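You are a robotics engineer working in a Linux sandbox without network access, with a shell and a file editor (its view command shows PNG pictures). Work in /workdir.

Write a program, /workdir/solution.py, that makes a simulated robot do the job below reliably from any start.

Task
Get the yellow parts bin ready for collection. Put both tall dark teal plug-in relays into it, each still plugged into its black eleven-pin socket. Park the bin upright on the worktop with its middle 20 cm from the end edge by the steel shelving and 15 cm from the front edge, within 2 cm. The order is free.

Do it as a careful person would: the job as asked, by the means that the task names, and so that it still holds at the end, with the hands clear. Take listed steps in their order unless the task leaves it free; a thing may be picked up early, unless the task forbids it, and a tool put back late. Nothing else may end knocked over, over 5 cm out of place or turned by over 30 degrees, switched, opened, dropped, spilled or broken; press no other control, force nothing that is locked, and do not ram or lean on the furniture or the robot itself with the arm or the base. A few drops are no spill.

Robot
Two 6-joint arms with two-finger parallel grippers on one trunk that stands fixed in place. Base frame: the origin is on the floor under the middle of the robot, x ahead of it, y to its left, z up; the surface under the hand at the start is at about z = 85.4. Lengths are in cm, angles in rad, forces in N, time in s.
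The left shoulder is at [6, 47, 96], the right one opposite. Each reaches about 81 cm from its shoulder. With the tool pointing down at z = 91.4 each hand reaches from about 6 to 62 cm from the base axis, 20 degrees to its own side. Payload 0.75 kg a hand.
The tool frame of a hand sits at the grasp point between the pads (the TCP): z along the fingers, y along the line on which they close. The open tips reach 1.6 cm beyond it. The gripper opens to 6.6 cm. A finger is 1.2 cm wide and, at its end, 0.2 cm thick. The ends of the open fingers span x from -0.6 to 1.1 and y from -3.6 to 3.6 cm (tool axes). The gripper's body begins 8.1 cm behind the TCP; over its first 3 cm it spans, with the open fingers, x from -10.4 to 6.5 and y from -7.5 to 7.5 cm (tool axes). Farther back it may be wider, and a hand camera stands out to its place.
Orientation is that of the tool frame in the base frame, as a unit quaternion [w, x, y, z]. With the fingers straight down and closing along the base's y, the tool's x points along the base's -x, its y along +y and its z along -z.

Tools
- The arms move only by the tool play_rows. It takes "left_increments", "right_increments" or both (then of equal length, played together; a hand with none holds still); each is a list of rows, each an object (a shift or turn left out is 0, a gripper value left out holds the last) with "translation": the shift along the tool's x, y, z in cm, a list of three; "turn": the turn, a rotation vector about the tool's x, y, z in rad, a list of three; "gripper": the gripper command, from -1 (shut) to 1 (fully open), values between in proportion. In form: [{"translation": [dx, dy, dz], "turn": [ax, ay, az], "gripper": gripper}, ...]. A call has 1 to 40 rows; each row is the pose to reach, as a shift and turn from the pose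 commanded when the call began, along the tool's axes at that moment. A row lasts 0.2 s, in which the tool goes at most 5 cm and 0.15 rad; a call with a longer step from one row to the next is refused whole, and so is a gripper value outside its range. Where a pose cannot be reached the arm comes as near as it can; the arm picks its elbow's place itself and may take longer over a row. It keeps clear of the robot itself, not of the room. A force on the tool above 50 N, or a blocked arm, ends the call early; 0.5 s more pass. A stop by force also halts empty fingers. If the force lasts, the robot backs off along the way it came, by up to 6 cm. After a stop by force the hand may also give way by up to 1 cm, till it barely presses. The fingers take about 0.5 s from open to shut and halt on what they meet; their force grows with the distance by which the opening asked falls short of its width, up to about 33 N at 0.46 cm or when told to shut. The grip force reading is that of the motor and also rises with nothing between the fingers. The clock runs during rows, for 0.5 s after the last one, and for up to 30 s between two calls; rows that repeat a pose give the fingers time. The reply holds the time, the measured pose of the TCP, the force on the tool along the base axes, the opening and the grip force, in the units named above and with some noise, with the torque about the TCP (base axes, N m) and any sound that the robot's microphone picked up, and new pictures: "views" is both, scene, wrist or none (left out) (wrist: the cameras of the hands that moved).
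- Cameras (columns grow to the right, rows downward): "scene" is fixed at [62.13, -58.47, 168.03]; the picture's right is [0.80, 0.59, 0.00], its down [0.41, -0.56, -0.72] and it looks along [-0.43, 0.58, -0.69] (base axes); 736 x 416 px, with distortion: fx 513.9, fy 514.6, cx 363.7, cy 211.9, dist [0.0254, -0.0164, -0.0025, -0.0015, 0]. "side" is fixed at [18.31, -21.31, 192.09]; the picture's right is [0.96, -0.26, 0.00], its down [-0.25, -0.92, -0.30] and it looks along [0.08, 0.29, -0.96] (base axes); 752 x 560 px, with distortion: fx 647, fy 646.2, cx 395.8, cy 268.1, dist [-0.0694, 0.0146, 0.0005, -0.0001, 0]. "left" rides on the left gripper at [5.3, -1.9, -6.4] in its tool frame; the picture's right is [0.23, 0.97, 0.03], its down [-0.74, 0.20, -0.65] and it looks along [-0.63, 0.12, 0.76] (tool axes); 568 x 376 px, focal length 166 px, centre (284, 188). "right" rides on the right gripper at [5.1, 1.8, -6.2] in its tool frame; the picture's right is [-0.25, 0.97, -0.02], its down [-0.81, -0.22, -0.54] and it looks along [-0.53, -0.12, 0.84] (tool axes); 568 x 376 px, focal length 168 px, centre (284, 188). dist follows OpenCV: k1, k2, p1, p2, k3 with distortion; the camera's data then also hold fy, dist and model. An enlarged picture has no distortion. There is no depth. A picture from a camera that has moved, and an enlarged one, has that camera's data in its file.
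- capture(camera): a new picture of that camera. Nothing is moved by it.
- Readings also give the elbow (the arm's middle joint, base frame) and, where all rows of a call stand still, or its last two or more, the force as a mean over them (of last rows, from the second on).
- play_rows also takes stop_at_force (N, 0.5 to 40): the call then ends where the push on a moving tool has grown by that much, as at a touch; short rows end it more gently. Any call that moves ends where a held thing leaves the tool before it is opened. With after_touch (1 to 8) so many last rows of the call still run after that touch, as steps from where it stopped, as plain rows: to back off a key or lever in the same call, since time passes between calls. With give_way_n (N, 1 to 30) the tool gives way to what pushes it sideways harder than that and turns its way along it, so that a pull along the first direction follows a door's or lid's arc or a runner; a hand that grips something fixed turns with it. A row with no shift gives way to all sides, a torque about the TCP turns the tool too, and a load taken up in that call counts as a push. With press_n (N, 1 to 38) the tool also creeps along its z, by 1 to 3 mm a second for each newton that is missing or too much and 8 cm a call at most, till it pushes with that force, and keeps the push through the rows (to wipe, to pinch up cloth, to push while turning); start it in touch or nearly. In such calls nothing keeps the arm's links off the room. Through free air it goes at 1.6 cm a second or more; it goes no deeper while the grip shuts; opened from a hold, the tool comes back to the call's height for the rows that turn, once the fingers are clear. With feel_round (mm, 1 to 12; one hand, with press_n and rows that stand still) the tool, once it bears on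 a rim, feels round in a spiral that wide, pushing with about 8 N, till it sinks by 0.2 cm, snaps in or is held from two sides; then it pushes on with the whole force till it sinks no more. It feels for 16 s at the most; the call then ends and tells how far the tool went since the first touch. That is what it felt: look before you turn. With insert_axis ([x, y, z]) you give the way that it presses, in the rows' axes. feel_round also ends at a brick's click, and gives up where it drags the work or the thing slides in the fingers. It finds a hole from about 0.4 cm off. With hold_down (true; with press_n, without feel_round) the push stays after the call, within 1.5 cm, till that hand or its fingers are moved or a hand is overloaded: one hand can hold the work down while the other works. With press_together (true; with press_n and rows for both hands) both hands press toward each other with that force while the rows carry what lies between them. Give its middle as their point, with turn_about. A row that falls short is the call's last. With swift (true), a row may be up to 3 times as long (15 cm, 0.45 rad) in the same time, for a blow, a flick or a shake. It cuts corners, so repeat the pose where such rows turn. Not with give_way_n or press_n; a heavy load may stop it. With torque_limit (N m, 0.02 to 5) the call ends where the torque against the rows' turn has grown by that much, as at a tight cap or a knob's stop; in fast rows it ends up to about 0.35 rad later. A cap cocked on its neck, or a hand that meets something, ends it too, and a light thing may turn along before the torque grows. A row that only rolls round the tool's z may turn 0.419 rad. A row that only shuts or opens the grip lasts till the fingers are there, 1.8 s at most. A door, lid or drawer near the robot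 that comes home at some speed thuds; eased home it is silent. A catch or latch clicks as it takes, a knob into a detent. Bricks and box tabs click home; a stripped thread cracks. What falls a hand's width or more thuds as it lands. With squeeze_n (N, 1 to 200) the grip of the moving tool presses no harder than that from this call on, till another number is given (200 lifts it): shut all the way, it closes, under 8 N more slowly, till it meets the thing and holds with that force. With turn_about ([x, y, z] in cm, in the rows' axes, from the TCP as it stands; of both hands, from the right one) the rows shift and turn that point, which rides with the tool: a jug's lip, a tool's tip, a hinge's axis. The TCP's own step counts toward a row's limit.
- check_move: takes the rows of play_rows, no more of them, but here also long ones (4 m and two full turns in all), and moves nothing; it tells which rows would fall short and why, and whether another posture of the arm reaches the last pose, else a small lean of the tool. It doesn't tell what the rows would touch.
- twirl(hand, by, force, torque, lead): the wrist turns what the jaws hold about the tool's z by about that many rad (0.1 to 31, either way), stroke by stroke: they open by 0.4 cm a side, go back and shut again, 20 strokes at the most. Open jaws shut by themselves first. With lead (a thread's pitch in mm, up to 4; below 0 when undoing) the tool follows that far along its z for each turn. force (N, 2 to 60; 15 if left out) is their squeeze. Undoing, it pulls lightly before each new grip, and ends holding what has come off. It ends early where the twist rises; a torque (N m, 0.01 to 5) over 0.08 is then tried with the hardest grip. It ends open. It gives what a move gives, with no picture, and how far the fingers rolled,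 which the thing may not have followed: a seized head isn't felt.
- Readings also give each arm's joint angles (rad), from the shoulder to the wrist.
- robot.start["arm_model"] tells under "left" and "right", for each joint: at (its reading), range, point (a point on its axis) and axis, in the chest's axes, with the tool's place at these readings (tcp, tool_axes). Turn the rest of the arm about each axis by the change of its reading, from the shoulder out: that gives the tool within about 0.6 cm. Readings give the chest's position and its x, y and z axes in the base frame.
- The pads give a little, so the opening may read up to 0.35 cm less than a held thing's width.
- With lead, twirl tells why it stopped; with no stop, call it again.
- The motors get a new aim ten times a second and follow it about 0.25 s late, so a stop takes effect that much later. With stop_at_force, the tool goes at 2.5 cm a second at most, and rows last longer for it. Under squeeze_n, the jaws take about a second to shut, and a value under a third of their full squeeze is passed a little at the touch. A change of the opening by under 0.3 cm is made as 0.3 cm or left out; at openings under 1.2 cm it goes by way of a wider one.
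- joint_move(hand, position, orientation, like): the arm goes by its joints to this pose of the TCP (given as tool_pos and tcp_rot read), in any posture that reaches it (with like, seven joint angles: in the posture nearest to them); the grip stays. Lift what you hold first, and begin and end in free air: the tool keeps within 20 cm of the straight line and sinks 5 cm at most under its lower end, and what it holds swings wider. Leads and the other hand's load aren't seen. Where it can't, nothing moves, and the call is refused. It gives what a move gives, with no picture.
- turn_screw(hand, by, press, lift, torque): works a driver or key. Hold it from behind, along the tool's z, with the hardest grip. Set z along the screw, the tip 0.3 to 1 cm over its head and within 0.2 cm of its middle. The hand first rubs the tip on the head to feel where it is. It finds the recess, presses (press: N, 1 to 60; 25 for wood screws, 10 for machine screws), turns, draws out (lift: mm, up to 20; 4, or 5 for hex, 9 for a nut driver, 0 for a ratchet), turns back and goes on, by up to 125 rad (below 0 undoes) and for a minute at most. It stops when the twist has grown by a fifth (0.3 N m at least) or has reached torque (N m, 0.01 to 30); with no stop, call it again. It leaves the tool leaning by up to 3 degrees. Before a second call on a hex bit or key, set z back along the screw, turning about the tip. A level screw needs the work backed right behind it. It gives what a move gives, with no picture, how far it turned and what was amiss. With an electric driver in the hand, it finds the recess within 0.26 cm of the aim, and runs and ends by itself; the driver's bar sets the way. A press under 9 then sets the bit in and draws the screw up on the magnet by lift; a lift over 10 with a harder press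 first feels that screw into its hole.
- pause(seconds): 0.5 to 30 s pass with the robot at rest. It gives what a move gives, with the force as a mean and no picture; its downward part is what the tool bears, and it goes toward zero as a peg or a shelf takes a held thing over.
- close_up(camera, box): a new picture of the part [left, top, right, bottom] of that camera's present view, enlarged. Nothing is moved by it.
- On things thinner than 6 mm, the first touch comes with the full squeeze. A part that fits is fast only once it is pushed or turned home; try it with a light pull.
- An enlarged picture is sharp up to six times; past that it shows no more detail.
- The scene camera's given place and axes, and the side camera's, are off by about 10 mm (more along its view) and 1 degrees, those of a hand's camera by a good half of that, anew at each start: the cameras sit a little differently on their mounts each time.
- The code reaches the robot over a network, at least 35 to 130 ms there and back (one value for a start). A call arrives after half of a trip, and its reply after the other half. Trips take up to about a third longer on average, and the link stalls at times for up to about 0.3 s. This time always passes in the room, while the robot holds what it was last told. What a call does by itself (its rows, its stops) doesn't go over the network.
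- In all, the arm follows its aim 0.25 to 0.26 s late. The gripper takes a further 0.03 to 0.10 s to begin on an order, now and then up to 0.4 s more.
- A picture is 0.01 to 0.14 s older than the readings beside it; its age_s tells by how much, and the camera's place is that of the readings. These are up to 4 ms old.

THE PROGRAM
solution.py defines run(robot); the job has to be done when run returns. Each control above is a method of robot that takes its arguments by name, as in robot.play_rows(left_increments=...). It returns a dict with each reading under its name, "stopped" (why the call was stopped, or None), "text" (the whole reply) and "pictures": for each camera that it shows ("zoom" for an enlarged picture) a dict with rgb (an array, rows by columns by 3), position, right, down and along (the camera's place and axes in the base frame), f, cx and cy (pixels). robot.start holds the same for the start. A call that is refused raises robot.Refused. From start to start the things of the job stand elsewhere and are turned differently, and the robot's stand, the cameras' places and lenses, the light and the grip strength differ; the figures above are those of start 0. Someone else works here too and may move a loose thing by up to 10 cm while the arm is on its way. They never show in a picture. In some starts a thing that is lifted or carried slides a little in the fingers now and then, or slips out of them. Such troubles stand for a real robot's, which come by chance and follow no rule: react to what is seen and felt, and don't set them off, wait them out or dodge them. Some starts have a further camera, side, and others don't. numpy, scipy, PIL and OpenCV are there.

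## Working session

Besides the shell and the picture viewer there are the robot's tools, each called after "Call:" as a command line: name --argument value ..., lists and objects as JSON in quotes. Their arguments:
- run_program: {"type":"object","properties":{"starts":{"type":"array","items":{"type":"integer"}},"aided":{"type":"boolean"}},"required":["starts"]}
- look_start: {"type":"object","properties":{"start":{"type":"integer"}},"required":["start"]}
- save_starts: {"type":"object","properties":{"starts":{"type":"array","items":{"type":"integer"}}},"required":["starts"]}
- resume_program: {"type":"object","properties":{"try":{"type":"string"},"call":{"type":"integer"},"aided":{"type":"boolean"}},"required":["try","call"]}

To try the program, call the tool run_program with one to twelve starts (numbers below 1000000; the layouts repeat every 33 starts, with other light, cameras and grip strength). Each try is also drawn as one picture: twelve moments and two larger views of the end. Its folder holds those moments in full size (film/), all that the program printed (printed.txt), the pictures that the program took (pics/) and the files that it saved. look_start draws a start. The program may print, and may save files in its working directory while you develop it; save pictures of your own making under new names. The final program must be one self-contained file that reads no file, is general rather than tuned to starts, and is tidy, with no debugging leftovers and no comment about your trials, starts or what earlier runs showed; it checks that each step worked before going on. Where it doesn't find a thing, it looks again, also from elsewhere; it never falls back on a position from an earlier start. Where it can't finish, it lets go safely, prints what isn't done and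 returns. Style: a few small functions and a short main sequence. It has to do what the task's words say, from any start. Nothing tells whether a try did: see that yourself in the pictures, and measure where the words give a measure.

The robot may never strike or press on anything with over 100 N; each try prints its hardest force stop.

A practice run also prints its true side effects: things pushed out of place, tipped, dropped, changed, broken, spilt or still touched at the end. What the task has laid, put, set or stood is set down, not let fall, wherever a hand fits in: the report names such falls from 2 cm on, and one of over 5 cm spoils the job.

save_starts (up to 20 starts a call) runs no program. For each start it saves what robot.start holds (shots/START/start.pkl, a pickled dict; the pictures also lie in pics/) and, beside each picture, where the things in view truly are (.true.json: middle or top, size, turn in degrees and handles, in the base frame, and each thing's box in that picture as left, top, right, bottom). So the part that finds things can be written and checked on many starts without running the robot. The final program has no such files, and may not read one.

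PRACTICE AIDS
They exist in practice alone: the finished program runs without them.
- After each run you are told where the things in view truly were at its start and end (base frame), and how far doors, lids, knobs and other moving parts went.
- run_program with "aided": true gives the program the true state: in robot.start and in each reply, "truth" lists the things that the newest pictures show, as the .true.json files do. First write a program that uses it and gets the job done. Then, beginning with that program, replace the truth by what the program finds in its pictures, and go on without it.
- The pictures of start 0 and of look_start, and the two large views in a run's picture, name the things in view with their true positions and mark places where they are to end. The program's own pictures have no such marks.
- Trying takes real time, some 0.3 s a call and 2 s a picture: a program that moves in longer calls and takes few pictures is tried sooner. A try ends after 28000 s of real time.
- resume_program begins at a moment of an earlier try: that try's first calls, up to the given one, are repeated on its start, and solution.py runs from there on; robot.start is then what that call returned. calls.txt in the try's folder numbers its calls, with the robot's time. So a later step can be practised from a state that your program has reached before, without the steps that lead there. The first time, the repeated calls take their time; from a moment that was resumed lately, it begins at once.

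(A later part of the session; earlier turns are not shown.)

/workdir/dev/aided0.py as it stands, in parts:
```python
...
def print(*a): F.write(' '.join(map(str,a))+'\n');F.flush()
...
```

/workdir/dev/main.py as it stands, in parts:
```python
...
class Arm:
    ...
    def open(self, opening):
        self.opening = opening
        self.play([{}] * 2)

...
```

```bash
cd /workdir && cat solution.py
```

```text
"""Park the yellow bin and put both teal relays, with their sockets, into it.

The left hand slides the bin to its place. No hand reaches both the relays and that place, so the
right hand stands each relay on the bare worktop between the arms and the left one takes it on.
Lengths are in cm, angles in rad.
"""
from functools import partial
from itertools import product

import cv2
import numpy as np
from scipy import ndimage
from scipy.optimize import least_squares, minimize
from scipy.spatial.transform import Rotation

UP = np.array([0.0, 0.0, 1.0])

# The hand; points are in its tool frame.
TOOL_LENGTH, WRIST_REACH, OPEN, LEFT_LEAN = 20.0, 59.5, 6.6, 0.2
FINGERTIP = np.array([0.85, 3.35, 1.6])
FINGER_HULL = np.array([[x, y, z] for xs, ys, z in (((-0.9, 1.4), (3.1, 3.8), 1.8), ((-2.6, 2.4), (3.1, 6.2), -4.5),
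                                                    ((-4, 0), (3.1, 7.5), -7)) for x in xs for y in ys])
LOAD_HULL = np.array([[x, y, z] for x in (-3, 3) for y in (-3.8, 3.8) for z in (-2, 7)])

# Lamps glare on the bin and on the relays' tops, so a hand that sees nothing looks again with these shifts.
LOOK_SHIFTS = ((0, 0, 0), (3, 1, 2), (-5, 0, 2), (0, -2, 3))

# The worktop's frame is at its front corner by the shelving, with x to the back and y to the left.
ROUGH_TOP_Z, CLEAR_Z = 85.2, 105.0
WORKTOP = np.array([[0, -200, -3], [80, 0, 0]])
PARK, ASIDE = (15.0, -20.0, 0.0), (15.0, -12.0, 0.0)

# The bin's frame is under its middle, with x from its low front to its back.
BIN_WALL, BIN_RIM, WALL_WIDTHS = 7.25, 12.5, (0.1, 1.2)
BIN = np.array([[-11.6, -BIN_WALL, 0], [11.6, BIN_WALL, BIN_RIM]])

# The frame of a relay's top is at its middle, with x along the socket and y toward the label.
RELAY_HEIGHT, STANDING_GRIP, LYING_GRIP, RELAY_WIDTHS = 8.1, 6.4, 3.3, (2.9, 4.1)
RELAY_HULL = np.array([[x, y, z] for x in (-2.2, 2.2) for y in (-2.2, 2.2) for z in (0.3, -6)])
BUTTON = np.array([0, -0.5, 0.4])


class NotDone(Exception):
    """A step that could not be finished."""


class Pose:
    """A place and a turn about the vertical."""

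    def __init__(self, at, yaw):
        self.at, self.yaw = np.array(at, float), float(yaw)
        cos, sin = np.cos(yaw), np.sin(yaw)
        self.axes = np.array([[cos, sin, 0], [-sin, cos, 0], [0, 0, 1]])

    def point(self, *local):
        return self.at + np.array(local) @ self.axes

    def local(self, points):
        return (points - self.at) @ self.axes.T


class Relay(Pose):
    """Where to grip a relay and the heading across which the fingers close."""

    def __init__(self, at, yaw, lying):
        super().__init__(at, yaw)
        self.lying = lying


def grid(xs, ys, z):
    return np.stack(np.broadcast_arrays(xs[:, None], ys[None, :], float(z)), axis=-1)


def apart(a, b):
    """Level distance between two points."""
    return np.hypot(*(a - b)[:2])


def at_height(point, z):
    return np.array([point[0], point[1], z], float)


def nearest_angle(angle, near, period):
    return angle + period * round((near - angle) / period)


def downward(yaw, lean=0.0):
    """Fingers down and closing across the heading yaw, their tips leaning out along it."""
    return Rotation.from_euler("ZY", [yaw, np.pi - lean])


def miss(eye, rays, corners):
    """How far each ray passes outside the box with these two corners; negative where it hits."""
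    i, j = [1, 2, 0], [2, 0, 1]
    size, half = np.abs(rays) + 1e-9, (corners[1] - corners[0]) / 2
    gap = np.abs(np.cross(eye - corners.mean(0), rays)) - half[i] * size[:, j] - half[j] * size[:, i]
    return (gap / np.hypot(size[:, i], size[:, j])).max(-1)


class View:
    """A picture from a hand's camera; clear marks what the fingers and their load do not hide."""

    def __init__(self, picture, arm):
        self.rgb = cv2.GaussianBlur(np.asarray(picture["rgb"], np.float32), (0, 0), 0.7)
        self.hand = arm.at
        self.at = np.array(picture["position"]) + arm.turn.apply(arm.camera_shift)
        self.axes = np.array([picture[name] for name in ("right", "down", "along")], float)
        self.f, self.centre = picture["f"], np.array([picture["cx"], picture["cy"]]) - 0.5
        self.clear = np.ones(self.rgb.shape[:2], np.uint8)
        for side in (-1, 1):
            self.hide(arm.at + arm.turn.apply((FINGER_HULL - [0, (OPEN - arm.gap) / 2, 0]) * [1, side, 1]))
        if arm.opening == 0:
            self.hide(arm.at + arm.turn.apply(LOAD_HULL))

    def hide(self, hull):
        cv2.fillConvexPoly(self.clear, cv2.convexHull(self.pixels(hull).astype(np.int32)), 0)

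    def rays(self, pixels):
        rays = np.c_[(pixels - self.centre) / self.f, np.ones(len(pixels))] @ self.axes
        return rays / np.linalg.norm(rays, axis=1, keepdims=True)

    def pixels(self, points):
        seen = (points - self.at) @ self.axes.T
        return seen[..., :2] / np.maximum(seen[..., 2:], 0.1) * self.f + self.centre

    def sample(self, image, points, outside=0.0):
        where = np.clip(self.pixels(points), -9, 9999).astype(np.float32)
        return cv2.remap(image, where, None, cv2.INTER_LINEAR, borderValue=(outside,) * 4)


class Arm:
    """One arm. Its joints are soft, so the hand (at, turn) rests a little off its command (aim, aim_turn)."""

    def __init__(self, robot, side):
        self.robot, self.side = robot, side
        self.shoulder = np.add(robot.start["chest position"], robot.start["arm_model"][side]["point"][1])
        self.opening, self.camera_shift = OPEN, np.zeros(3)
        self.read(robot.start)
        self.aim, self.aim_turn = self.at, self.turn
        self.first_view, self.first_turn = View(robot.start["pictures"][side], self), self.turn

    def read(self, reply):
        self.at = np.array(reply[f"{self.side}_tool_pos"])
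        self.turn = Rotation.from_quat(np.roll(reply[f"{self.side}_tcp_rot"], -1))
        self.gap, self.squeeze = reply[f"{self.side}_finger_gap"], reply[f"{self.side}_grip_force"]

    def play(self, rows, **options):
        rows = [dict(row, gripper=2 * self.opening / OPEN - 1) for row in rows]
        reply = self.robot.play_rows(**{f"{self.side}_increments": rows}, **options)
        self.read(reply)
        if reply["stopped"] or "press_n" in options or np.linalg.norm(self.aim - self.at) > 3:
            self.aim, self.aim_turn = self.at, self.turn
        return not reply["stopped"]

    def holds(self, widths=(0.1, OPEN)):
        return self.opening == 0 and widths[0] < self.gap < widths[1] and self.squeeze > 3

    def open(self, opening):
        self.opening = opening
        self.play([{}] * 2)

    def go(self, to, turn=None, step=3.5, **options):
        """One smooth straight move of at most step a row. False if it was stopped."""
        turn = self.aim_turn if turn is None else turn
        way, twist = self.aim_turn.inv().apply(to - self.aim), (self.aim_turn.inv() * turn).as_rotvec()
        steps = max(np.linalg.norm(way) / step, np.linalg.norm(twist) / 0.14)
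        if steps < 0.01:
            return True
        count = min(40, 2 + int(np.pi / 2 * steps))
        parts = (1 - np.cos(np.arange(1, count + 1) * np.pi / count)) / 2
        self.aim, self.aim_turn = np.array(to, float), turn
        rows = [{"translation": (way * part).tolist(), "turn": (twist * part).tolist()} for part in parts]
        return self.play(rows, **options)

    def lower(self, to, turn=None):
        """Go down in short steps till the readings are at a place. False if something is in the way.

        The joints' friction hides a light touch in the force, so it is told by the hand staying behind.
        """
        for _ in range(20):
            before, rest_of_way = self.at, np.linalg.norm(to - self.at)
            free = rest_of_way > 0.3 and self.go(self.aim + (to - self.at) * min(1, 1.5 / rest_of_way), turn, step=1.5)
            if not free or np.linalg.norm(self.at - before) < 0.45:
                break
        return np.linalg.norm(to - self.at) < 1

    def heading(self, point):
        return np.arctan2(*(point - self.shoulder)[1::-1])

    def reaches(self, point, turn):
        return np.linalg.norm(point - turn.apply(TOOL_LENGTH * UP) - self.shoulder) < WRIST_REACH

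    def drawn_in(self, point, turn):
        """The point, or the next one toward the shoulder at its height that the hand reaches."""
        way = np.linspace(point, at_height(self.shoulder, point[2]), 200)
        return next((p for p in way if self.reaches(p, turn)), point)

    def rise(self, z):
        return self.aim[2] > z - 0.5 or self.go(self.drawn_in(at_height(self.aim, z), self.aim_turn))

    def carry(self, to, turn):
        """Go all the way up to a place's height, then across to it, or as near as the arm reaches."""
        return self.rise(to[2]) and self.go(self.drawn_in(to, turn), turn)

    def travel(self, to, turn):
        """Go to a place, or as near as the arm reaches: up first, then across, then down."""
        if not self.rise(min(to[2], CLEAR_Z)):
            return False
        over = self.drawn_in(at_height(to, min(self.aim[2], CLEAR_Z)), turn)
        if over[2] > to[2] + 2 and apart(over, self.at) > 3 and not self.go(over, turn):
            return False
        return self.go(self.drawn_in(to, turn), turn)

    def look(self, point=None, zoom=2.0):
        """A new picture; given a point, the part round it, enlarged."""
        if point is None:
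            return View(self.robot.capture(camera=self.side)["pictures"][self.side], self)
        first = self.first_view
        middle = first.pixels(first.hand + (self.first_turn * self.turn.inv()).apply(point - self.at))
        size = np.array(first.rgb.shape[1::-1])
        corner = np.clip(middle - size / zoom / 2, 0, size - size / zoom)
        box = [int(edge) for edge in (*corner, *(corner + size / zoom))]
        return View(self.robot.close_up(camera=self.side, box=box)["pictures"]["zoom"], self)

    def look_from(self, place, turn):
        self.travel(np.array(place, float), turn)
        return self.look()


class Cell:
    """The arms, and what is known of the work: the poses of the worktop and the bin, and where relays were let go."""

    def __init__(self, robot):
        self.left, self.right = Arm(robot, "left"), Arm(robot, "right")
        self.worktop, self.bin, self.let_go_at = None, None, []


# ---------------------------------------------------------------- seeing

def camera_shift(arm, views):
    """Where the camera truly sits on the hand, from the open fingertips: they are dark in every view."""
    plane = grid(np.arange(-4, 4, 0.04), np.arange(-8, 8, 0.04), FINGERTIP[2])
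    brightest = np.max([view.rgb.max(-1) for view in views], axis=0)
    dark = views[-1].sample(brightest, arm.at + plane @ arm.turn.as_matrix().T, 255) < 75
    patches, _ = ndimage.label(ndimage.binary_opening(dark, iterations=2))
    tips = []
    for side in (-1, 1):
        half = side * plane[..., 1] > 0
        finger = plane[half & (patches == np.bincount(patches[half], minlength=2)[1:].argmax() + 1)]
        if not len(finger):
            return None
        tips.append(finger[np.argmax(finger[:, 0] - 0.7 * side * finger[:, 1])])
    span = tips[1] - tips[0]
    eye = arm.turn.inv().apply(views[-1].at - arm.at)
    shift = FINGERTIP * [1, 0, 1] + (eye - np.mean(tips, axis=0)) * 2 * FINGERTIP[1] / span[1] - eye
    return shift if abs(span[0]) < 0.4 and np.linalg.norm(shift) < 3 else None


def yellow_patches(view):
    """The large, strongly yellow patches of a picture. Warm light tints the pale worktop, so they have to outdo it."""
    warm, blue = view.rgb[..., :2].min(-1), view.rgb[..., 2]
    pale, yellow = blue / (warm + 1), (warm - blue) / max(60, np.percentile(warm - blue, 99.5))
    tint = np.clip(np.percentile(pale[blue >= np.percentile(blue, 75)], 20), 0.6, 0.9)
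    patches, _ = ndimage.label(ndimage.binary_opening(yellow > 0.42))
    patches *= ndimage.binary_opening(pale < 0.7 * tint)
    strong = (yellow > 0.7) & (pale < 0.5 * tint) & (patches > 0)
    return np.isin(patches, np.flatnonzero(np.bincount(patches[strong]) > 100))


def convex_hull(mask):
    hull = mask.astype(np.uint8)
    if mask.any():
        cv2.fillConvexPoly(hull, cv2.convexHull(cv2.findNonZero(hull)), 1)
    return hull > 0


def bin_outline(view, box):
    """Rays along the bin's upper outline. Its outer walls mirror the worktop, so its foot is left out."""
    yellow, eye = yellow_patches(view), box.local(view.at)
    yellow[np.nonzero(yellow)] = miss(eye, view.rays(np.argwhere(yellow)[:, ::-1]) @ box.axes.T, BIN) < 3
    edge = yellow & ~ndimage.binary_erosion(yellow) & ~ndimage.binary_erosion(convex_hull(yellow), iterations=3)
    rays = view.rays(np.argwhere(edge & ndimage.binary_erosion(view.clear, iterations=3))[:, ::-1])
    return rays[miss(eye, rays @ box.axes.T, BIN * [1, 1, 0]) > 0.5]


def colour_samples(view):
    """Rays all over a picture and whether each meets yellow. Glare may lie between the patches, so that is left out."""
    yellow = yellow_patches(view)
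    rows, columns = 14 * np.argwhere((view.clear * (yellow == convex_hull(yellow)))[::14, ::14]).T
    return view.rays(np.c_[columns, rows]), yellow[rows, columns]


def rough_bin(views, near, spread):
    """The pose within spread of a guess at which the bin covers the yellow of the views best, or None."""
    samples = [(view.at, *colour_samples(view)) for view in views]
    steps, best = np.arange(-4, 5), near
    for stride, twist in ((spread / 4, 0.2), (1.5, 0.1), (0.5, 0.03)):
        places, tried = best.at + grid(steps * stride, steps * stride, 0).reshape(-1, 3), []
        for yaw in best.yaw + twist * steps:
            axes = Pose(UP, yaw).axes
            wrong = 0.1 * np.linalg.norm(places - near.at, axis=1) + 3 * abs(yaw - near.yaw)
            for eye, rays, yellow in samples:
                gap = miss(((eye - places) @ axes.T)[:, None], rays @ axes.T, BIN)
                wrong += np.clip(np.where(yellow, gap, -0.5 * gap), 0, 2).sum(1)
            tried.append((wrong.min(), Pose(places[wrong.argmin()], yaw)))
        wrong, best = min(tried, key=lambda t: t[0])
    return best if wrong < 0.5 * (sum(yellow.sum() for *_, yellow in samples) - 8) else None


def edge_points(view, frame, across, along):
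    """Points on the straight edge, roughly along a frame's y, at which the pale worktop begins."""
    across, along = np.arange(*across, 0.2), np.arange(*along, 0.4)
    points = frame.at + grid(across, along, 0) @ frame.axes
    grey = view.sample(view.rgb.min(-1), points, np.nan)
    rise = np.nan_to_num(ndimage.gaussian_filter(np.log(grey + 20), (1.5, 1), order=(1, 0), truncate=2.5))
    rise *= np.roll(grey, -5, axis=0) > 0.4 * np.percentile(view.rgb.min(-1), 75)
    columns = np.arange(len(along))
    slants = np.round(np.outer(np.arange(-0.5, 0.5, 0.01), columns - columns.mean())).astype(int)
    lines = np.clip(np.arange(len(across))[:, None, None] + slants, 3, len(across) - 4).reshape(-1, len(along))
    line = lines[np.clip(rise[lines, columns], 0, 0.15).sum(1).argmax()]
< truncated lines 321-485 >
...    relays.append(relay)
    return relays


# ---------------------------------------------------------------- moves for all steps

def rest(arm):
    """Take a hand up and to its own side, out of the other's way."""
    side = np.sign(arm.shoulder[1])
    place = np.array([24, side * 31, ROUGH_TOP_Z + 27])
    if np.linalg.norm(place - arm.aim) > 1:
        arm.travel(place, downward(-side * 0.5))


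def close_in(arm, thing, grip, see, heights, steady):
    """Come down over a thing till two looks in a row agree. Gives its pose, or None."""
    height = heights[0]
    for _ in range(7):
        place, turn = grip(thing)
        last, thing = thing, arm.travel(place + height * UP, turn) and see(thing)
        if not thing or not arm.reaches(*grip(thing)):
            return None
        agree = np.all(np.abs(thing.local(last.at)[:2]) < steady) and abs(np.sin(thing.yaw - last.yaw)) < 0.2
        if agree and height == heights[1]:
            return thing
        height = heights[1] if apart(last.at, thing.at) < 3 else heights[0]
    return None


def pinch(arm, place, turn, opening=OPEN):
    """Go down to a place and shut the fingers. If they land on something they open, which edges it aside."""
    arm.opening = opening
    arrived = arm.lower(place, turn)
    arm.open(0 if arrived else OPEN)
    return arrived


def set_down(arm):
    """Press what the hand holds down lightly till it rests."""
    before = np.inf
    while arm.holds() and before - arm.at[2] > 0.5:
        before = arm.at[2]
        arm.play([{}] * 10, press_n=5, insert_axis=arm.aim_turn.inv().apply(-UP).tolist())


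def let_go(arm):
    """Open the fingers no wider than needed and draw them out upward."""
    arm.open(min(OPEN, max(5, arm.gap + 1)))
    arm.rise(min(arm.at[2] + 6, CLEAR_Z))
    arm.opening = OPEN
    arm.rise(CLEAR_Z)


# ---------------------------------------------------------------- getting ready

def calibrate(arm, outlooks):
    """Look from one place after another till the fingertips stand out from what lies behind them."""
    views = [arm.first_view]
    for place, yaw in outlooks:
        views.append(arm.look_from(place, downward(yaw, 0.1)))
        shift = camera_shift(arm, views) if len(views) > 2 else None
        if shift is not None:
            arm.camera_shift = shift
            return


def get_ready(cell):
    """Draw the left hand back from the shelving; find where the cameras sit, and the worktop's corner."""
    left, right = cell.left, cell.right
    if left.at[1] > 30:
        left.go(np.array([20, *left.at[1:]]))
        left.go(np.array([20, 26, left.at[2]]))
    rest(right)
    calibrate(left, [((26, 7, 114), 0), ((27, 24, 117), -0.4), ((32, 14, 112), -0.2)])
    calibrate(right, [((36, -14, 110), 0.7), ((30, -12, 111), 0.3), ((38, -20, 112), 0.9)])
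    for place in ((24, 26, 116), (18, 32, 115), (32, 18, 114)):
        cell.worktop, _ = worktop_edges(left.look_from(place, downward(0)))
        if cell.worktop:
            return
    raise NotDone("the worktop's corner was not found")


# ---------------------------------------------------------------- the bin

def survey(cell):
    """Measure the worktop and the bin together, in views over the corner and along the front edge."""
    rest(cell.right)
    worktop = cell.worktop
    for back, height, last_yaw in ((4, 27, 0), (8, 25, -0.3), (-1, 30, -0.15), (6, 29, 0.2)):
        views = [cell.left.look_from(worktop.point(back, y, height), downward(worktop.yaw + yaw))
                 for y, yaw in ((-9, -0.2), (-22, -0.15), (-39, last_yaw))]
        corners, edges = zip(*map(worktop_edges, views))
        box = rough_bin(views, Pose(worktop.point(20, -30, 0), worktop.yaw), 22)
        if box and any(corners):
            outlines = [edges, [bin_outline(view, box) for view in views]]
            poses = fit_boxes(views, (WORKTOP, BIN), (worktop, box), outlines, 1.2)
            if poses:
                cell.worktop, cell.bin = poses
                return
    raise NotDone("the bin or the worktop's edges could not be measured")


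def wall_grip(arm, box):
    """Place and turn for pinching the near side wall, as close to its middle as the arm reaches."""
    side = np.sign(box.local(arm.shoulder)[1])
    grips = [(box.point(along, side * BIN_WALL, BIN_RIM - 1.3), downward(box.yaw, lean))
             for along, lean in ((0, 0), (0, 0.25), (-4, 0.25), (-8, 0.25), (-8, 0.5), (-8, 0.7))]
    return next(((place, turn) for place, turn in grips if arm.reaches(place + 6 * UP, turn)), grips[-1])


def slide_bin(arm, box, goal):
    """Slide the pinched bin toward the front till it is level with the goal, then along to it."""
    held, turn, z = box.local(arm.at), arm.aim_turn, arm.aim[2]
    offset = goal.local(box.at)
    stops = [Pose(goal.point(0, offset[1], 0), goal.yaw)] if offset[0] > 1.5 and abs(offset[1]) > 3 else []
    for stop in [box, *stops, goal]:
        place, new_turn = at_height(stop.point(*held), z + 1.2), Rotation.from_euler("z", stop.yaw - box.yaw) * turn
        if not arm.holds(WALL_WIDTHS) or not arm.go(place, new_turn, step=1.5):
            return
    arm.go(at_height(arm.aim + place - arm.at, z), step=1)


def follow_bin(arm, last):
    """The pose of the bin under the hand, or None."""
    over = arm.aim
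    looks = (see_bin(arm.look_from(over + shift, arm.aim_turn), last) for shift in LOOK_SHIFTS)
    seen = next(filter(None, looks), None)
    arm.travel(over, arm.aim_turn)
    return seen


def move_bin(arm, box, goal):
    """Pinch the bin's wall, slide the bin to a goal and let go."""
    seen = close_in(arm, box, partial(wall_grip, arm), partial(follow_bin, arm), heights=(14, 6), steady=(2.5, 0.8))
    if seen and pinch(arm, *wall_grip(arm, seen)):
        # The survey shares its errors with the goal, so it counts unless the bin has moved far since.
        slide_bin(arm, box if apart(seen.at, box.at) < 5 else seen, goal)
    arm.open(OPEN)
    arm.rise(CLEAR_Z)


def park_bin(cell, place=PARK, within=1.2):
    """Move the bin till a survey finds it at a place on the worktop."""
    for tries_left in range(6, -1, -1):
        survey(cell)
        goal = Pose(cell.worktop.point(*place), cell.worktop.yaw)
        if apart(cell.bin.at, goal.at) < (within if tries_left > 2 else 1.6):
            return
        if tries_left and cell.left.reaches(*wall_grip(cell.left, cell.bin)):
            move_bin(cell.left, cell.bin, goal)
        elif tries_left:
            rest(cell.left)
            move_bin(cell.right, cell.bin, Pose(goal.point(0, goal.local(cell.bin.at)[1], 0), goal.yaw))
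    raise NotDone("the bin is not at its place")


def view_into_bin(cell):
    """A view down into the bin, wherever it stands by now."""
    for _ in range(4):
        last = cell.bin
        view = cell.left.look_from(last.point(1, 0, BIN_RIM + 15), downward(last.yaw, -0.1))
        cell.bin = see_bin(view, last)
        if not cell.bin:
            survey(cell)
        elif apart(cell.bin.at, last.at) < 3:
            return view
    raise NotDone("the bin was lost from sight")


def look_into_bin(cell):
    """The area in the bin that is not yellow, and a free place on its floor."""
    view = view_into_bin(cell)
    floor = grid(np.linspace(-10, 10, 101), np.linspace(-6, 6, 61), RELAY_HEIGHT / 2)
    points = cell.bin.at + floor @ cell.bin.axes
    red, green, blue = np.moveaxis(view.sample(view.rgb, points), -1, 0)
    yellow = (np.minimum(red, green) - blue) / (red + 20)
    taken = (yellow < 0.5 * np.median(yellow)) | (red < 0.3 * np.median(red))
    taken = ndimage.binary_opening(taken & (view.sample(view.clear, points) > 0))
    room = 0.2 * ndimage.distance_transform_edt(~taken) if taken.any() else np.full(taken.shape, 9.0)
    merit = np.minimum(room, 5) - 0.3 * np.abs(np.abs(floor[..., 0]) - 4.5) + 0.02 * floor[..., 0]
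    merit[(np.abs(floor[..., 0]) > 6.5) | (np.abs(floor[..., 1]) > 0.1)] = -9
    return taken.sum() * 0.2 ** 2, Pose(points.reshape(-1, 3)[merit.argmax()], cell.bin.yaw)


# ---------------------------------------------------------------- the relays

def relays_round(cell, place, may_lie):
    """Look down at a place with the nearer hand. Gives the relays there that are outside the bin."""
    arm, other = sorted((cell.left, cell.right), key=lambda arm: apart(arm.shoulder, place))
    place = at_height(place, cell.worktop.at[2] + STANDING_GRIP)
    rest(other)
    arm.travel(place + 19 * UP, downward(0))
    return outside_bin(cell, see_relays(arm.look(place), cell.worktop, place, 20, may_lie))


def outside_bin(cell, relays):
    return [relay for relay in relays if np.any(np.abs(cell.bin.local(relay.at))[:2] > BIN[1, :2])]


def find_relay(cell):
    """The relay nearest to the bin's end of the worktop, round where one was let go or else along the front."""
    searches = [([place + [5, -4, 0], place + [0, 4, 0]], True) for place in cell.let_go_at[:-3:-1]]
    searches += [([cell.worktop.point(back, y - cell.worktop.at[1], 0)], may_lie)
                 for may_lie, back, y in product((bool(searches), True), (10, 16), (-22, -4, 10, -42))]
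    for places, may_lie in searches:
        relays = [relay for place in places for relay in relays_round(cell, place, may_lie)]
        if relays:
            return max(relays, key=lambda relay: relay.at[1])
    raise NotDone("a relay was not found")


def relay_grip(arm, relay, lean):
    """Place and turn for gripping a relay; a standing one by its other faces if the arm reaches only those."""
    for period in (np.pi, np.pi if relay.lying else np.pi / 2):
        turn = downward(nearest_angle(relay.yaw, arm.heading(relay.at), period), lean)
        if arm.reaches(relay.at + 5.5 * UP, turn):
            break
    return relay.at, turn


def reaches_relay(arm, relay, lean, above=5.5):
    place, turn = relay_grip(arm, relay, lean)
    return arm.reaches(place + above * UP, turn)


def follow_relay(cell, arm, last):
    """The relay under the hand or one that stands in its way, else any in view, else None."""
    def merit(relay):
        return relay.at[1] - last.at[1] - 0.3 * apart(relay.at, last.at)

    over, relays = arm.aim, []
    for shift, point in product(LOOK_SHIFTS, (last.at, None)):
        arm.travel(over + shift, arm.aim_turn)
        relays += outside_bin(cell, see_relays(arm.look(point), cell.worktop, last.at, 15, last.lying))
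        if any(merit(relay) > -3 for relay in relays):
            break
    arm.travel(over, arm.aim_turn)
    return max(relays, key=merit, default=None)


def take_relay(cell, arm, relay, lean):
    """Grip a relay. One that has fallen over may lie close to other things, so the fingers go in less wide open."""
    grip, see = partial(relay_grip, arm, lean=lean), partial(follow_relay, cell, arm)
    for opening in (5.2, 4.5, 4.2) if relay.lying else (OPEN,):
        relay = relay and close_in(arm, relay, grip, see, heights=(13, 5.8), steady=(0.6, 0.6))
        if relay and pinch(arm, *grip(relay), opening):
            return arm.holds(RELAY_WIDTHS)
    return False


def relay_has_slid(arm):
    """Whether the held relay's top shows down at the fingertips."""
    match, top = top_candidates(arm.look(), arm.at - 0.8 * UP, 3)[0]
    return match > 0.7 and top.at[2] < arm.at[2] + 0.3


def bin_is_there(cell):
    """Whether the bin is still where it was. The left hand looks from over its front, as the load hides its back."""
    arm, box = cell.left, cell.bin
    over_front = at_height(box.point(-6, 0, 0), arm.aim[2])
    seen = arm.carry(over_front, downward(box.yaw, LEFT_LEAN)) and see_bin(arm.look(), box)
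    return bool(seen) and np.all(np.abs(box.local(seen.at)[:2]) < (3.5, 2)) and abs(seen.yaw - box.yaw) < 0.25


def move_relay(cell, arm, relay, target, lean, lift):
    """Set a relay down at a target, or back where it was if anything is amiss. False if it did not get there."""
    done = take_relay(cell, arm, relay, lean)
    if done:
        source, turn, end = arm.at, arm.aim_turn, at_height(target.at, arm.at[2])
        done = (arm.rise(source[2] + lift) and arm.holds(RELAY_WIDTHS) and not relay_has_slid(arm)
                and (arm is cell.right or bin_is_there(cell))
                and arm.carry(end + lift * UP, downward(target.yaw, lean))
                and arm.lower(end + 4 * UP) and arm.holds(RELAY_WIDTHS))
        if not done and arm.holds(RELAY_WIDTHS) and arm.carry(source + lift * UP, turn):
            arm.lower(source + 4 * UP)
        set_down(arm)
        done = done and arm.holds(RELAY_WIDTHS)
    cell.let_go_at.append(arm.at)
    let_go(arm)
    return bool(done)


def hand_over(cell, relay):
    """Set a relay down well back from the front edge, where the left hand reaches it. Gives it there, or None."""
    rest(cell.left)
    for back, lean, y in product(range(14, 5, -1), (0, 0.2, 0.35), (-42, -44, -40, -46, -48, -39)):
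        spot = Relay(at_height(cell.worktop.point(back, y, 0), relay.at[2]), cell.worktop.yaw + np.pi / 2, relay.lying)
        right_reaches = reaches_relay(cell.right, relay, lean) and reaches_relay(cell.right, spot, lean)
        if right_reaches and reaches_relay(cell.left, spot, LEFT_LEAN, above=9):
            return spot if move_relay(cell, cell.right, relay, spot, lean, lift=6.2) else None
    raise NotDone("a relay is out of reach")


def put_in_bin(cell, relay):
    """Lift a relay into the bin, which first makes room if it is too near. Whether the relay then shows in it."""
    rest(cell.right)
    covered, place = look_into_bin(cell)
    stand = ASIDE if cell.worktop.local(relay.at)[1] > PARK[1] - BIN_WALL - 9.5 else PARK
    if apart(cell.bin.at, cell.worktop.point(*stand)) > 3:
        park_bin(cell, stand)
        covered, place = look_into_bin(cell)
    move_relay(cell, cell.left, relay, place, LEFT_LEAN, lift=BIN_RIM + 5.5)
    return look_into_bin(cell)[0] > covered + 8


def load_relay(cell):
    """Get one more relay into the bin."""
    relay, cell.let_go_at = None, []
    for _ in range(12):
        relay = relay or find_relay(cell)
        if not reaches_relay(cell.left, relay, LEFT_LEAN):
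            relay = hand_over(cell, relay)
        elif put_in_bin(cell, relay):
            return
        else:
            relay = None
    raise NotDone("a relay is not in the bin")


def run(robot):
    cell = Cell(robot)
    to_do = [("finding the worktop", get_ready),
             ("parking the bin", partial(park_bin, within=0.9)),
             ("putting in the first relay", load_relay),
             ("putting in the second relay", load_relay),
             ("leaving the loaded bin at its place", park_bin)]
    for done, (_, step) in enumerate(to_do):
        try:
            step(cell)
        except (NotDone, robot.Refused) as problem:
            print(f"Not done: {', '.join(name for name, _ in to_do[done:])} ({problem}).")
            for arm in (cell.left, cell.right):
                set_down(arm)
                let_go(arm)
            return
```

```bash
cd /workdir && cat dev/sheet2.py; head -12 runs/030_start23104/calls.txt | cut -c1-260; for d in runs/030_start*; do echo $d $(wc -l < $d/calls.txt) $(grep -ci -E 'slip|left the|stopp' $d/calls.txt); done; grep -i -E 'slip|left the|stopp' runs/030_start*/calls.txt | cut -c1-300
```

```text
import sys,glob,os
from PIL import Image,ImageDraw
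d,lo,hi,out=sys.argv[1],int(sys.argv[2]),int(sys.argv[3]),sys.argv[4]
cols=int(sys.argv[5]) if len(sys.argv)>5 else 5
fs=[f for f in sorted(glob.glob(d+'/pics/*.png')) if lo<=int(os.path.basename(f)[:3])<=hi]
w=1600//cols;h=int(w*376/568)
S=Image.new('RGB',(w*cols,h*((len(fs)+cols-1)//cols)))
for i,f in enumerate(fs):
    im=Image.open(f).convert('RGB').resize((w,h)); ImageDraw.Draw(im).text((3,3),os.path.basename(f),fill=(255,0,255)); S.paste(im,(i%cols*w,i//cols*h))
S.save(out)
1 1.8 s play_rows
2 4.0 s play_rows
3 6.6 s play_rows
4 9.4 s play_rows
5 9.5 s capture
6 11.9 s play_rows
7 12.0 s capture
8 14.9 s play_rows
9 15.0 s capture
10 16.8 s play_rows
11 16.9 s capture
12 18.8 s play_rows
runs/030_start23104 188 0
runs/030_start23113 185 0
runs/030_start23117 196 0
runs/030_start23120 166 0
runs/030_start23121 193 0
runs/030_start23122 161 0
runs/030_start23124 169 0
runs/030_start23125 166 0
runs/030_start23127 171 0
runs/030_start23129 164 0
runs/030_start23130 163 0
runs/030_start23132 204 0
```

```bash
cd /workdir && cut -c1-150 runs/030_start23132/calls.txt
```

```text
1 2.8 s play_rows
2 4.1 s play_rows
3 4.2 s capture
4 6.7 s play_rows
5 6.8 s capture
6 9.7 s play_rows
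7 9.9 s capture
8 11.7 s play_rows
9 11.9 s capture
10 13.8 s play_rows
11 14.0 s capture
12 16.7 s play_rows
13 18.8 s play_rows
14 18.9 s capture
15 20.9 s play_rows
16 21.1 s capture
17 23.5 s play_rows
18 23.6 s capture
19 27.0 s play_rows
20 27.1 s capture
21 29.0 s play_rows
22 29.1 s capture
23 30.5 s play_rows
24 31.8 s play_rows
25 33.0 s play_rows
26 34.1 s play_rows
27 35.5 s play_rows
28 36.8 s play_rows
29 42.2 s play_rows
30 43.5 s play_rows
31 45.1 s play_rows
32 46.8 s play_rows
33 48.8 s play_rows
34 49.0 s capture
35 51.0 s play_rows
36 51.2 s capture
37 53.6 s play_rows
38 53.8 s capture
39 57.6 s play_rows
40 60.1 s play_rows
41 60.2 s close_up
42 65.6 s play_rows
43 65.7 s close_up
44 68.4 s play_rows
45 68.6 s close_up
46 70.4 s play_rows
47 71.7 s play_rows
48 72.9 s play_rows
49 74.1 s play_rows
50 75.2 s play_rows
51 76.9 s play_rows
52 78.6 s play_rows
53 78.7 s capture
54 82.3 s play_rows
55 83.5 s play_rows
56 84.8 s play_rows
57 85.8 s play_rows
58 88.5 s play_rows
59 91.1 s play_rows
60 93.8 s play_rows
61 95.5 s play_rows
62 96.9 s play_rows
63 98.8 s play_rows
64 102.8 s play_rows
65 105.1 s play_rows
66 105.2 s capture
67 110.0 s play_rows
68 110.2 s close_up
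69 112.5 s play_rows
70 112.7 s close_up
71 114.6 s play_rows
72 115.8 s play_rows
73 117.1 s play_rows
74 118.3 s play_rows
75 119.4 s play_rows
76 121.2 s play_rows
77 123.8 s play_rows
78 124.0 s capture
79 129.0 s play_rows
80 129.1 s capture
81 131.1 s play_rows
82 132.3 s play_rows
83 133.6 s play_rows
84 134.8 s play_rows
85 136.0 s play_rows
86 137.3 s play_rows
87 138.5 s play_rows
88 139.8 s play_rows
89 141.0 s play_rows
90 142.3 s play_rows
91 143.5 s play_rows
92 146.2 s play_rows
93 148.8 s play_rows
94 151.5 s play_rows
95 152.5 s play_rows
96 153.9 s play_rows
97 155.6 s play_rows
98 157.2 s play_rows
99 157.4 s capture
100 159.6 s play_rows
101 162.1 s play_rows
102 162.2 s close_up
103 167.6 s play_rows
104 167.7 s close_up
105 169.9 s play_rows
106 170.1 s close_up
107 172.0 s play_rows
108 173.2 s play_rows
109 174.5 s play_rows
110 175.7 s play_rows
111 177.0 s play_rows
112 178.4 s play_rows
113 178.6 s capture
114 180.1 s play_rows
115 181.2 s play_rows
116 183.9 s play_rows
117 186.6 s play_rows
118 188.7 s play_rows
119 190.1 s play_rows
120 191.6 s play_rows
121 196.2 s play_rows
122 196.4 s close_up
123 204.0 s play_rows
124 204.2 s close_up
125 214.6 s play_rows
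126 214.7 s close_up
127 217.2 s play_rows
128 217.3 s close_up
129 219.4 s play_rows
130 220.6 s play_rows
131 221.9 s play_rows
132 223.1 s play_rows
133 224.4 s play_rows
134 225.9 s play_rows
135 226.0 s capture
136 229.1 s play_rows
137 230.7 s play_rows
138 232.2 s play_rows
139 233.4 s play_rows
140 238.1 s play_rows
141 238.2 s close_up
142 245.8 s play_rows
143 245.9 s close_up
144 256.5 s play_rows
145 256.6 s close_up
146 259.0 s play_rows
147 259.1 s close_up
148 261.0 s play_rows
149 262.2 s play_rows
150 263.4 s play_rows
151 264.7 s play_rows
152 265.8 s play_rows
153 267.0 s play_rows
154 268.6 s play_rows
155 268.8 s capture
156 272.8 s play_rows
157 274.0 s play_rows
158 275.1 s play_rows
159 277.7 s play_rows
160 280.4 s play_rows
161 283.0 s play_rows
162 284.7 s play_rows
163 286.1 s play_rows
164 288.0 s play_rows
165 292.0 s play_rows
166 294.1 s play_rows
167 294.2 s capture
168 298.7 s play_rows
169 298.8 s close_up
170 301.3 s play_rows
171 301.4 s close_up
172 303.4 s play_rows
173 304.7 s play_rows
174 306.4 s play_rows
175 309.1 s play_rows
176 309.2 s capture
177 314.2 s play_rows
178 314.4 s capture
179 315.6 s play_rows
180 316.9 s play_rows
181 318.1 s play_rows
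182 319.4 s play_rows
183 320.7 s play_rows
184 321.9 s play_rows
185 323.2 s play_rows
186 324.4 s play_rows
187 325.7 s play_rows
188 326.9 s play_rows
189 328.2 s play_rows
190 329.3 s play_rows
191 331.9 s play_rows
192 334.6 s play_rows
193 337.2 s play_rows
194 338.5 s play_rows
195 339.9 s play_rows
196 341.6 s play_rows
197 343.2 s play_rows
198 343.4 s capture
199 346.0 s play_rows
200 346.2 s capture
201 348.2 s play_rows
202 348.4 s capture
203 350.8 s play_rows
204 351.0 s capture
```

```bash
cd /workdir && python3 - <<'EOF'
import glob,itertools
for d in sorted(glob.glob('runs/030_start*')):
    L=[l.split() for l in open(d+'/calls.txt')]
    out=[];n=0
    for l in L:
        if l[3]=='play_rows': n+=1
        else:
            out.append(f"{n}{'C' if l[3]=='capture' else 'Z'}"); n=0
    print(d[-5:],' '.join(out))
EOF
ls runs/030_start23132/pics | head -100 | tr '\n' ' '
for s in 23104 23113 23117 23121 23132; do python3 dev/sheet2.py runs/030_start$s 0 999 /tmp/f_$s.png 7; done
```

```text
23104 4C 1C 1C 1C 1C 2C 1C 1C 1C 2C 11C 1C 1C 1C 1C 12C 1C 1C 2Z 1Z 1Z 7C 11C 1Z 1Z 8C 1C 17C 2Z 1Z 1Z 7C 12C 1Z 1Z 6C 1C 18C 1C 1C 1C
23113 4C 1C 1C 1C 1C 2C 1C 1C 1C 2C 12C 1C 1C 1C 1C 12C 1C 1C 2Z 1Z 1Z 7C 11C 1Z 1Z 6C 1C 17C 2Z 1Z 1Z 7C 10C 1Z 1Z 6C 1C 18C 1C 1C 1C
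23117 2C 1C 1C 1C 1C 2C 1C 1C 1C 1C 12C 1C 1C 2Z 1Z 1Z 7C 13C 1Z 1Z 6C 1C 17C 2Z 1Z 1Z 1Z 7C 14C 1Z 1Z 1Z 9C 2Z 2Z 1C 1Z 1Z 1Z 7C 1C 18C 1C 1C 1C
23120 2C 1C 1C 1C 1C 2C 1C 1C 1C 1C 12C 1C 1C 2Z 1Z 1Z 7C 12C 1Z 1Z 7C 1C 18C 2Z 1Z 1Z 6C 13C 1Z 1Z 6C 1C 18C 1C 1C 1C
23121 2C 1C 1C 1C 1C 2C 1C 1C 1C 1C 11C 1C 1C 1C 1C 2C 1C 12C 1C 1C 2Z 1Z 1Z 1Z 7C 11C 1Z 1Z 8C 1C 17C 2Z 1Z 1Z 1Z 7C 11C 1Z 1Z 6C 1C 18C 1C 1C 1C
23122 4C 1C 1C 1C 1C 2C 1C 1C 1C 1C 11C 1C 1C 2Z 1Z 1Z 7C 11C 1Z 1Z 6C 1C 18C 2Z 1Z 1Z 6C 10C 1Z 1Z 6C 1C 17C 1C 1C 1C
23124 2C 1C 1C 1C 1C 2C 1C 1C 1C 1C 13C 1C 1C 2Z 1Z 1Z 6C 13C 1Z 1Z 7C 1C 17C 2Z 1Z 1Z 1Z 7C 12C 1Z 1Z 6C 1C 19C 1C 1C 1C
23125 2C 1C 1C 1C 1C 2C 1C 1C 1C 2C 11C 1C 1C 2Z 1Z 1Z 1Z 7C 11C 1Z 1Z 6C 1C 17C 2Z 1Z 1Z 7C 14C 1Z 1Z 6C 1C 17C 1C 1C 1C
23127 2C 1C 1C 1C 1C 2C 1C 1C 1C 1C 2C 1C 1C 12C 1C 1C 2Z 1Z 1Z 7C 12C 1Z 1Z 7C 1C 18C 2Z 1Z 1Z 6C 12C 1Z 1Z 6C 1C 17C 1C 1C 1C
23129 2C 1C 1C 1C 1C 2C 1C 1C 1C 1C 13C 1C 1C 2Z 1Z 2Z 1Z 7C 10C 1Z 1Z 6C 1C 18C 2Z 1Z 1Z 6C 10C 1Z 1Z 6C 1C 18C 1C 1C 1C
23130 2C 1C 1C 1C 1C 2C 1C 1C 1C 1C 12C 1C 1C 2Z 1Z 1Z 7C 12C 1Z 1Z 6C 1C 17C 2Z 1Z 1Z 6C 12C 1Z 1Z 6C 1C 18C 1C 1C 1C
23132 2C 1C 1C 1C 1C 2C 1C 1C 1C 1C 11C 1C 1C 2Z 1Z 1Z 7C 12C 1Z 1Z 7C 1C 18C 2Z 1Z 1Z 6C 8Z 1Z 1Z 1Z 6C 5Z 1Z 1Z 1Z 7C 11C 1Z 1Z 4C 1C 19C 1C 1C 1C
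000_left.json 000_left.png 000_right.json 000_right.png 000_scene.json 000_scene.png 000_side.json 000_side.png 003_left.json 003_left.png 006_left.json 006_left.png 008_right.json 008_right.png 011_right.json 011_right.png 013_left.json 013_left.png 017_left.json 017_left.png 019_left.json 019_left.png 021_left.json 021_left.png 024_left.json 024_left.png 026_left.json 026_left.png 041_left.json 041_left.png 043_left.json 043_left.png 045_left.json 045_left.png 049_zoom.json 049_zoom.png 052_zoom.json 052_zoom.png 054_zoom.json 054_zoom.png 064_right.json 064_right.png 081_left.json 081_left.png 084_zoom.json 084_zoom.png 086_zoom.json 086_zoom.png 096_left.json 096_left.png 098_left.json 098_left.png 121_left.json 121_left.png 125_zoom.json 125_zoom.png 127_zoom.json 127_zoom.png 129_zoom.json 129_zoom.png 137_right.json 137_right.png 148_zoom.json 148_zoom.png 151_zoom.json 151_zoom.png 153_zoom.json 153_zoom.png 156_zoom.json 156_zoom.png 163_right.json 163_right.png 170_zoom.json 170_zoom.png 173_zoom.json 173_zoom.png 175_zoom.json 175_zoom.png 178_zoom.json 178_zoom.png 186_right.json 186_right.png 200_left.json 200_left.png 202_zoom.json 202_zoom.png 204_zoom.json 204_zoom.png 210_left.json 210_left.png 212_left.json 212_left.png 234_left.json 234_left.png 236_left.json 236_left.png 238_left.json 238_left.png 240_left.json 240_left.png 
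```

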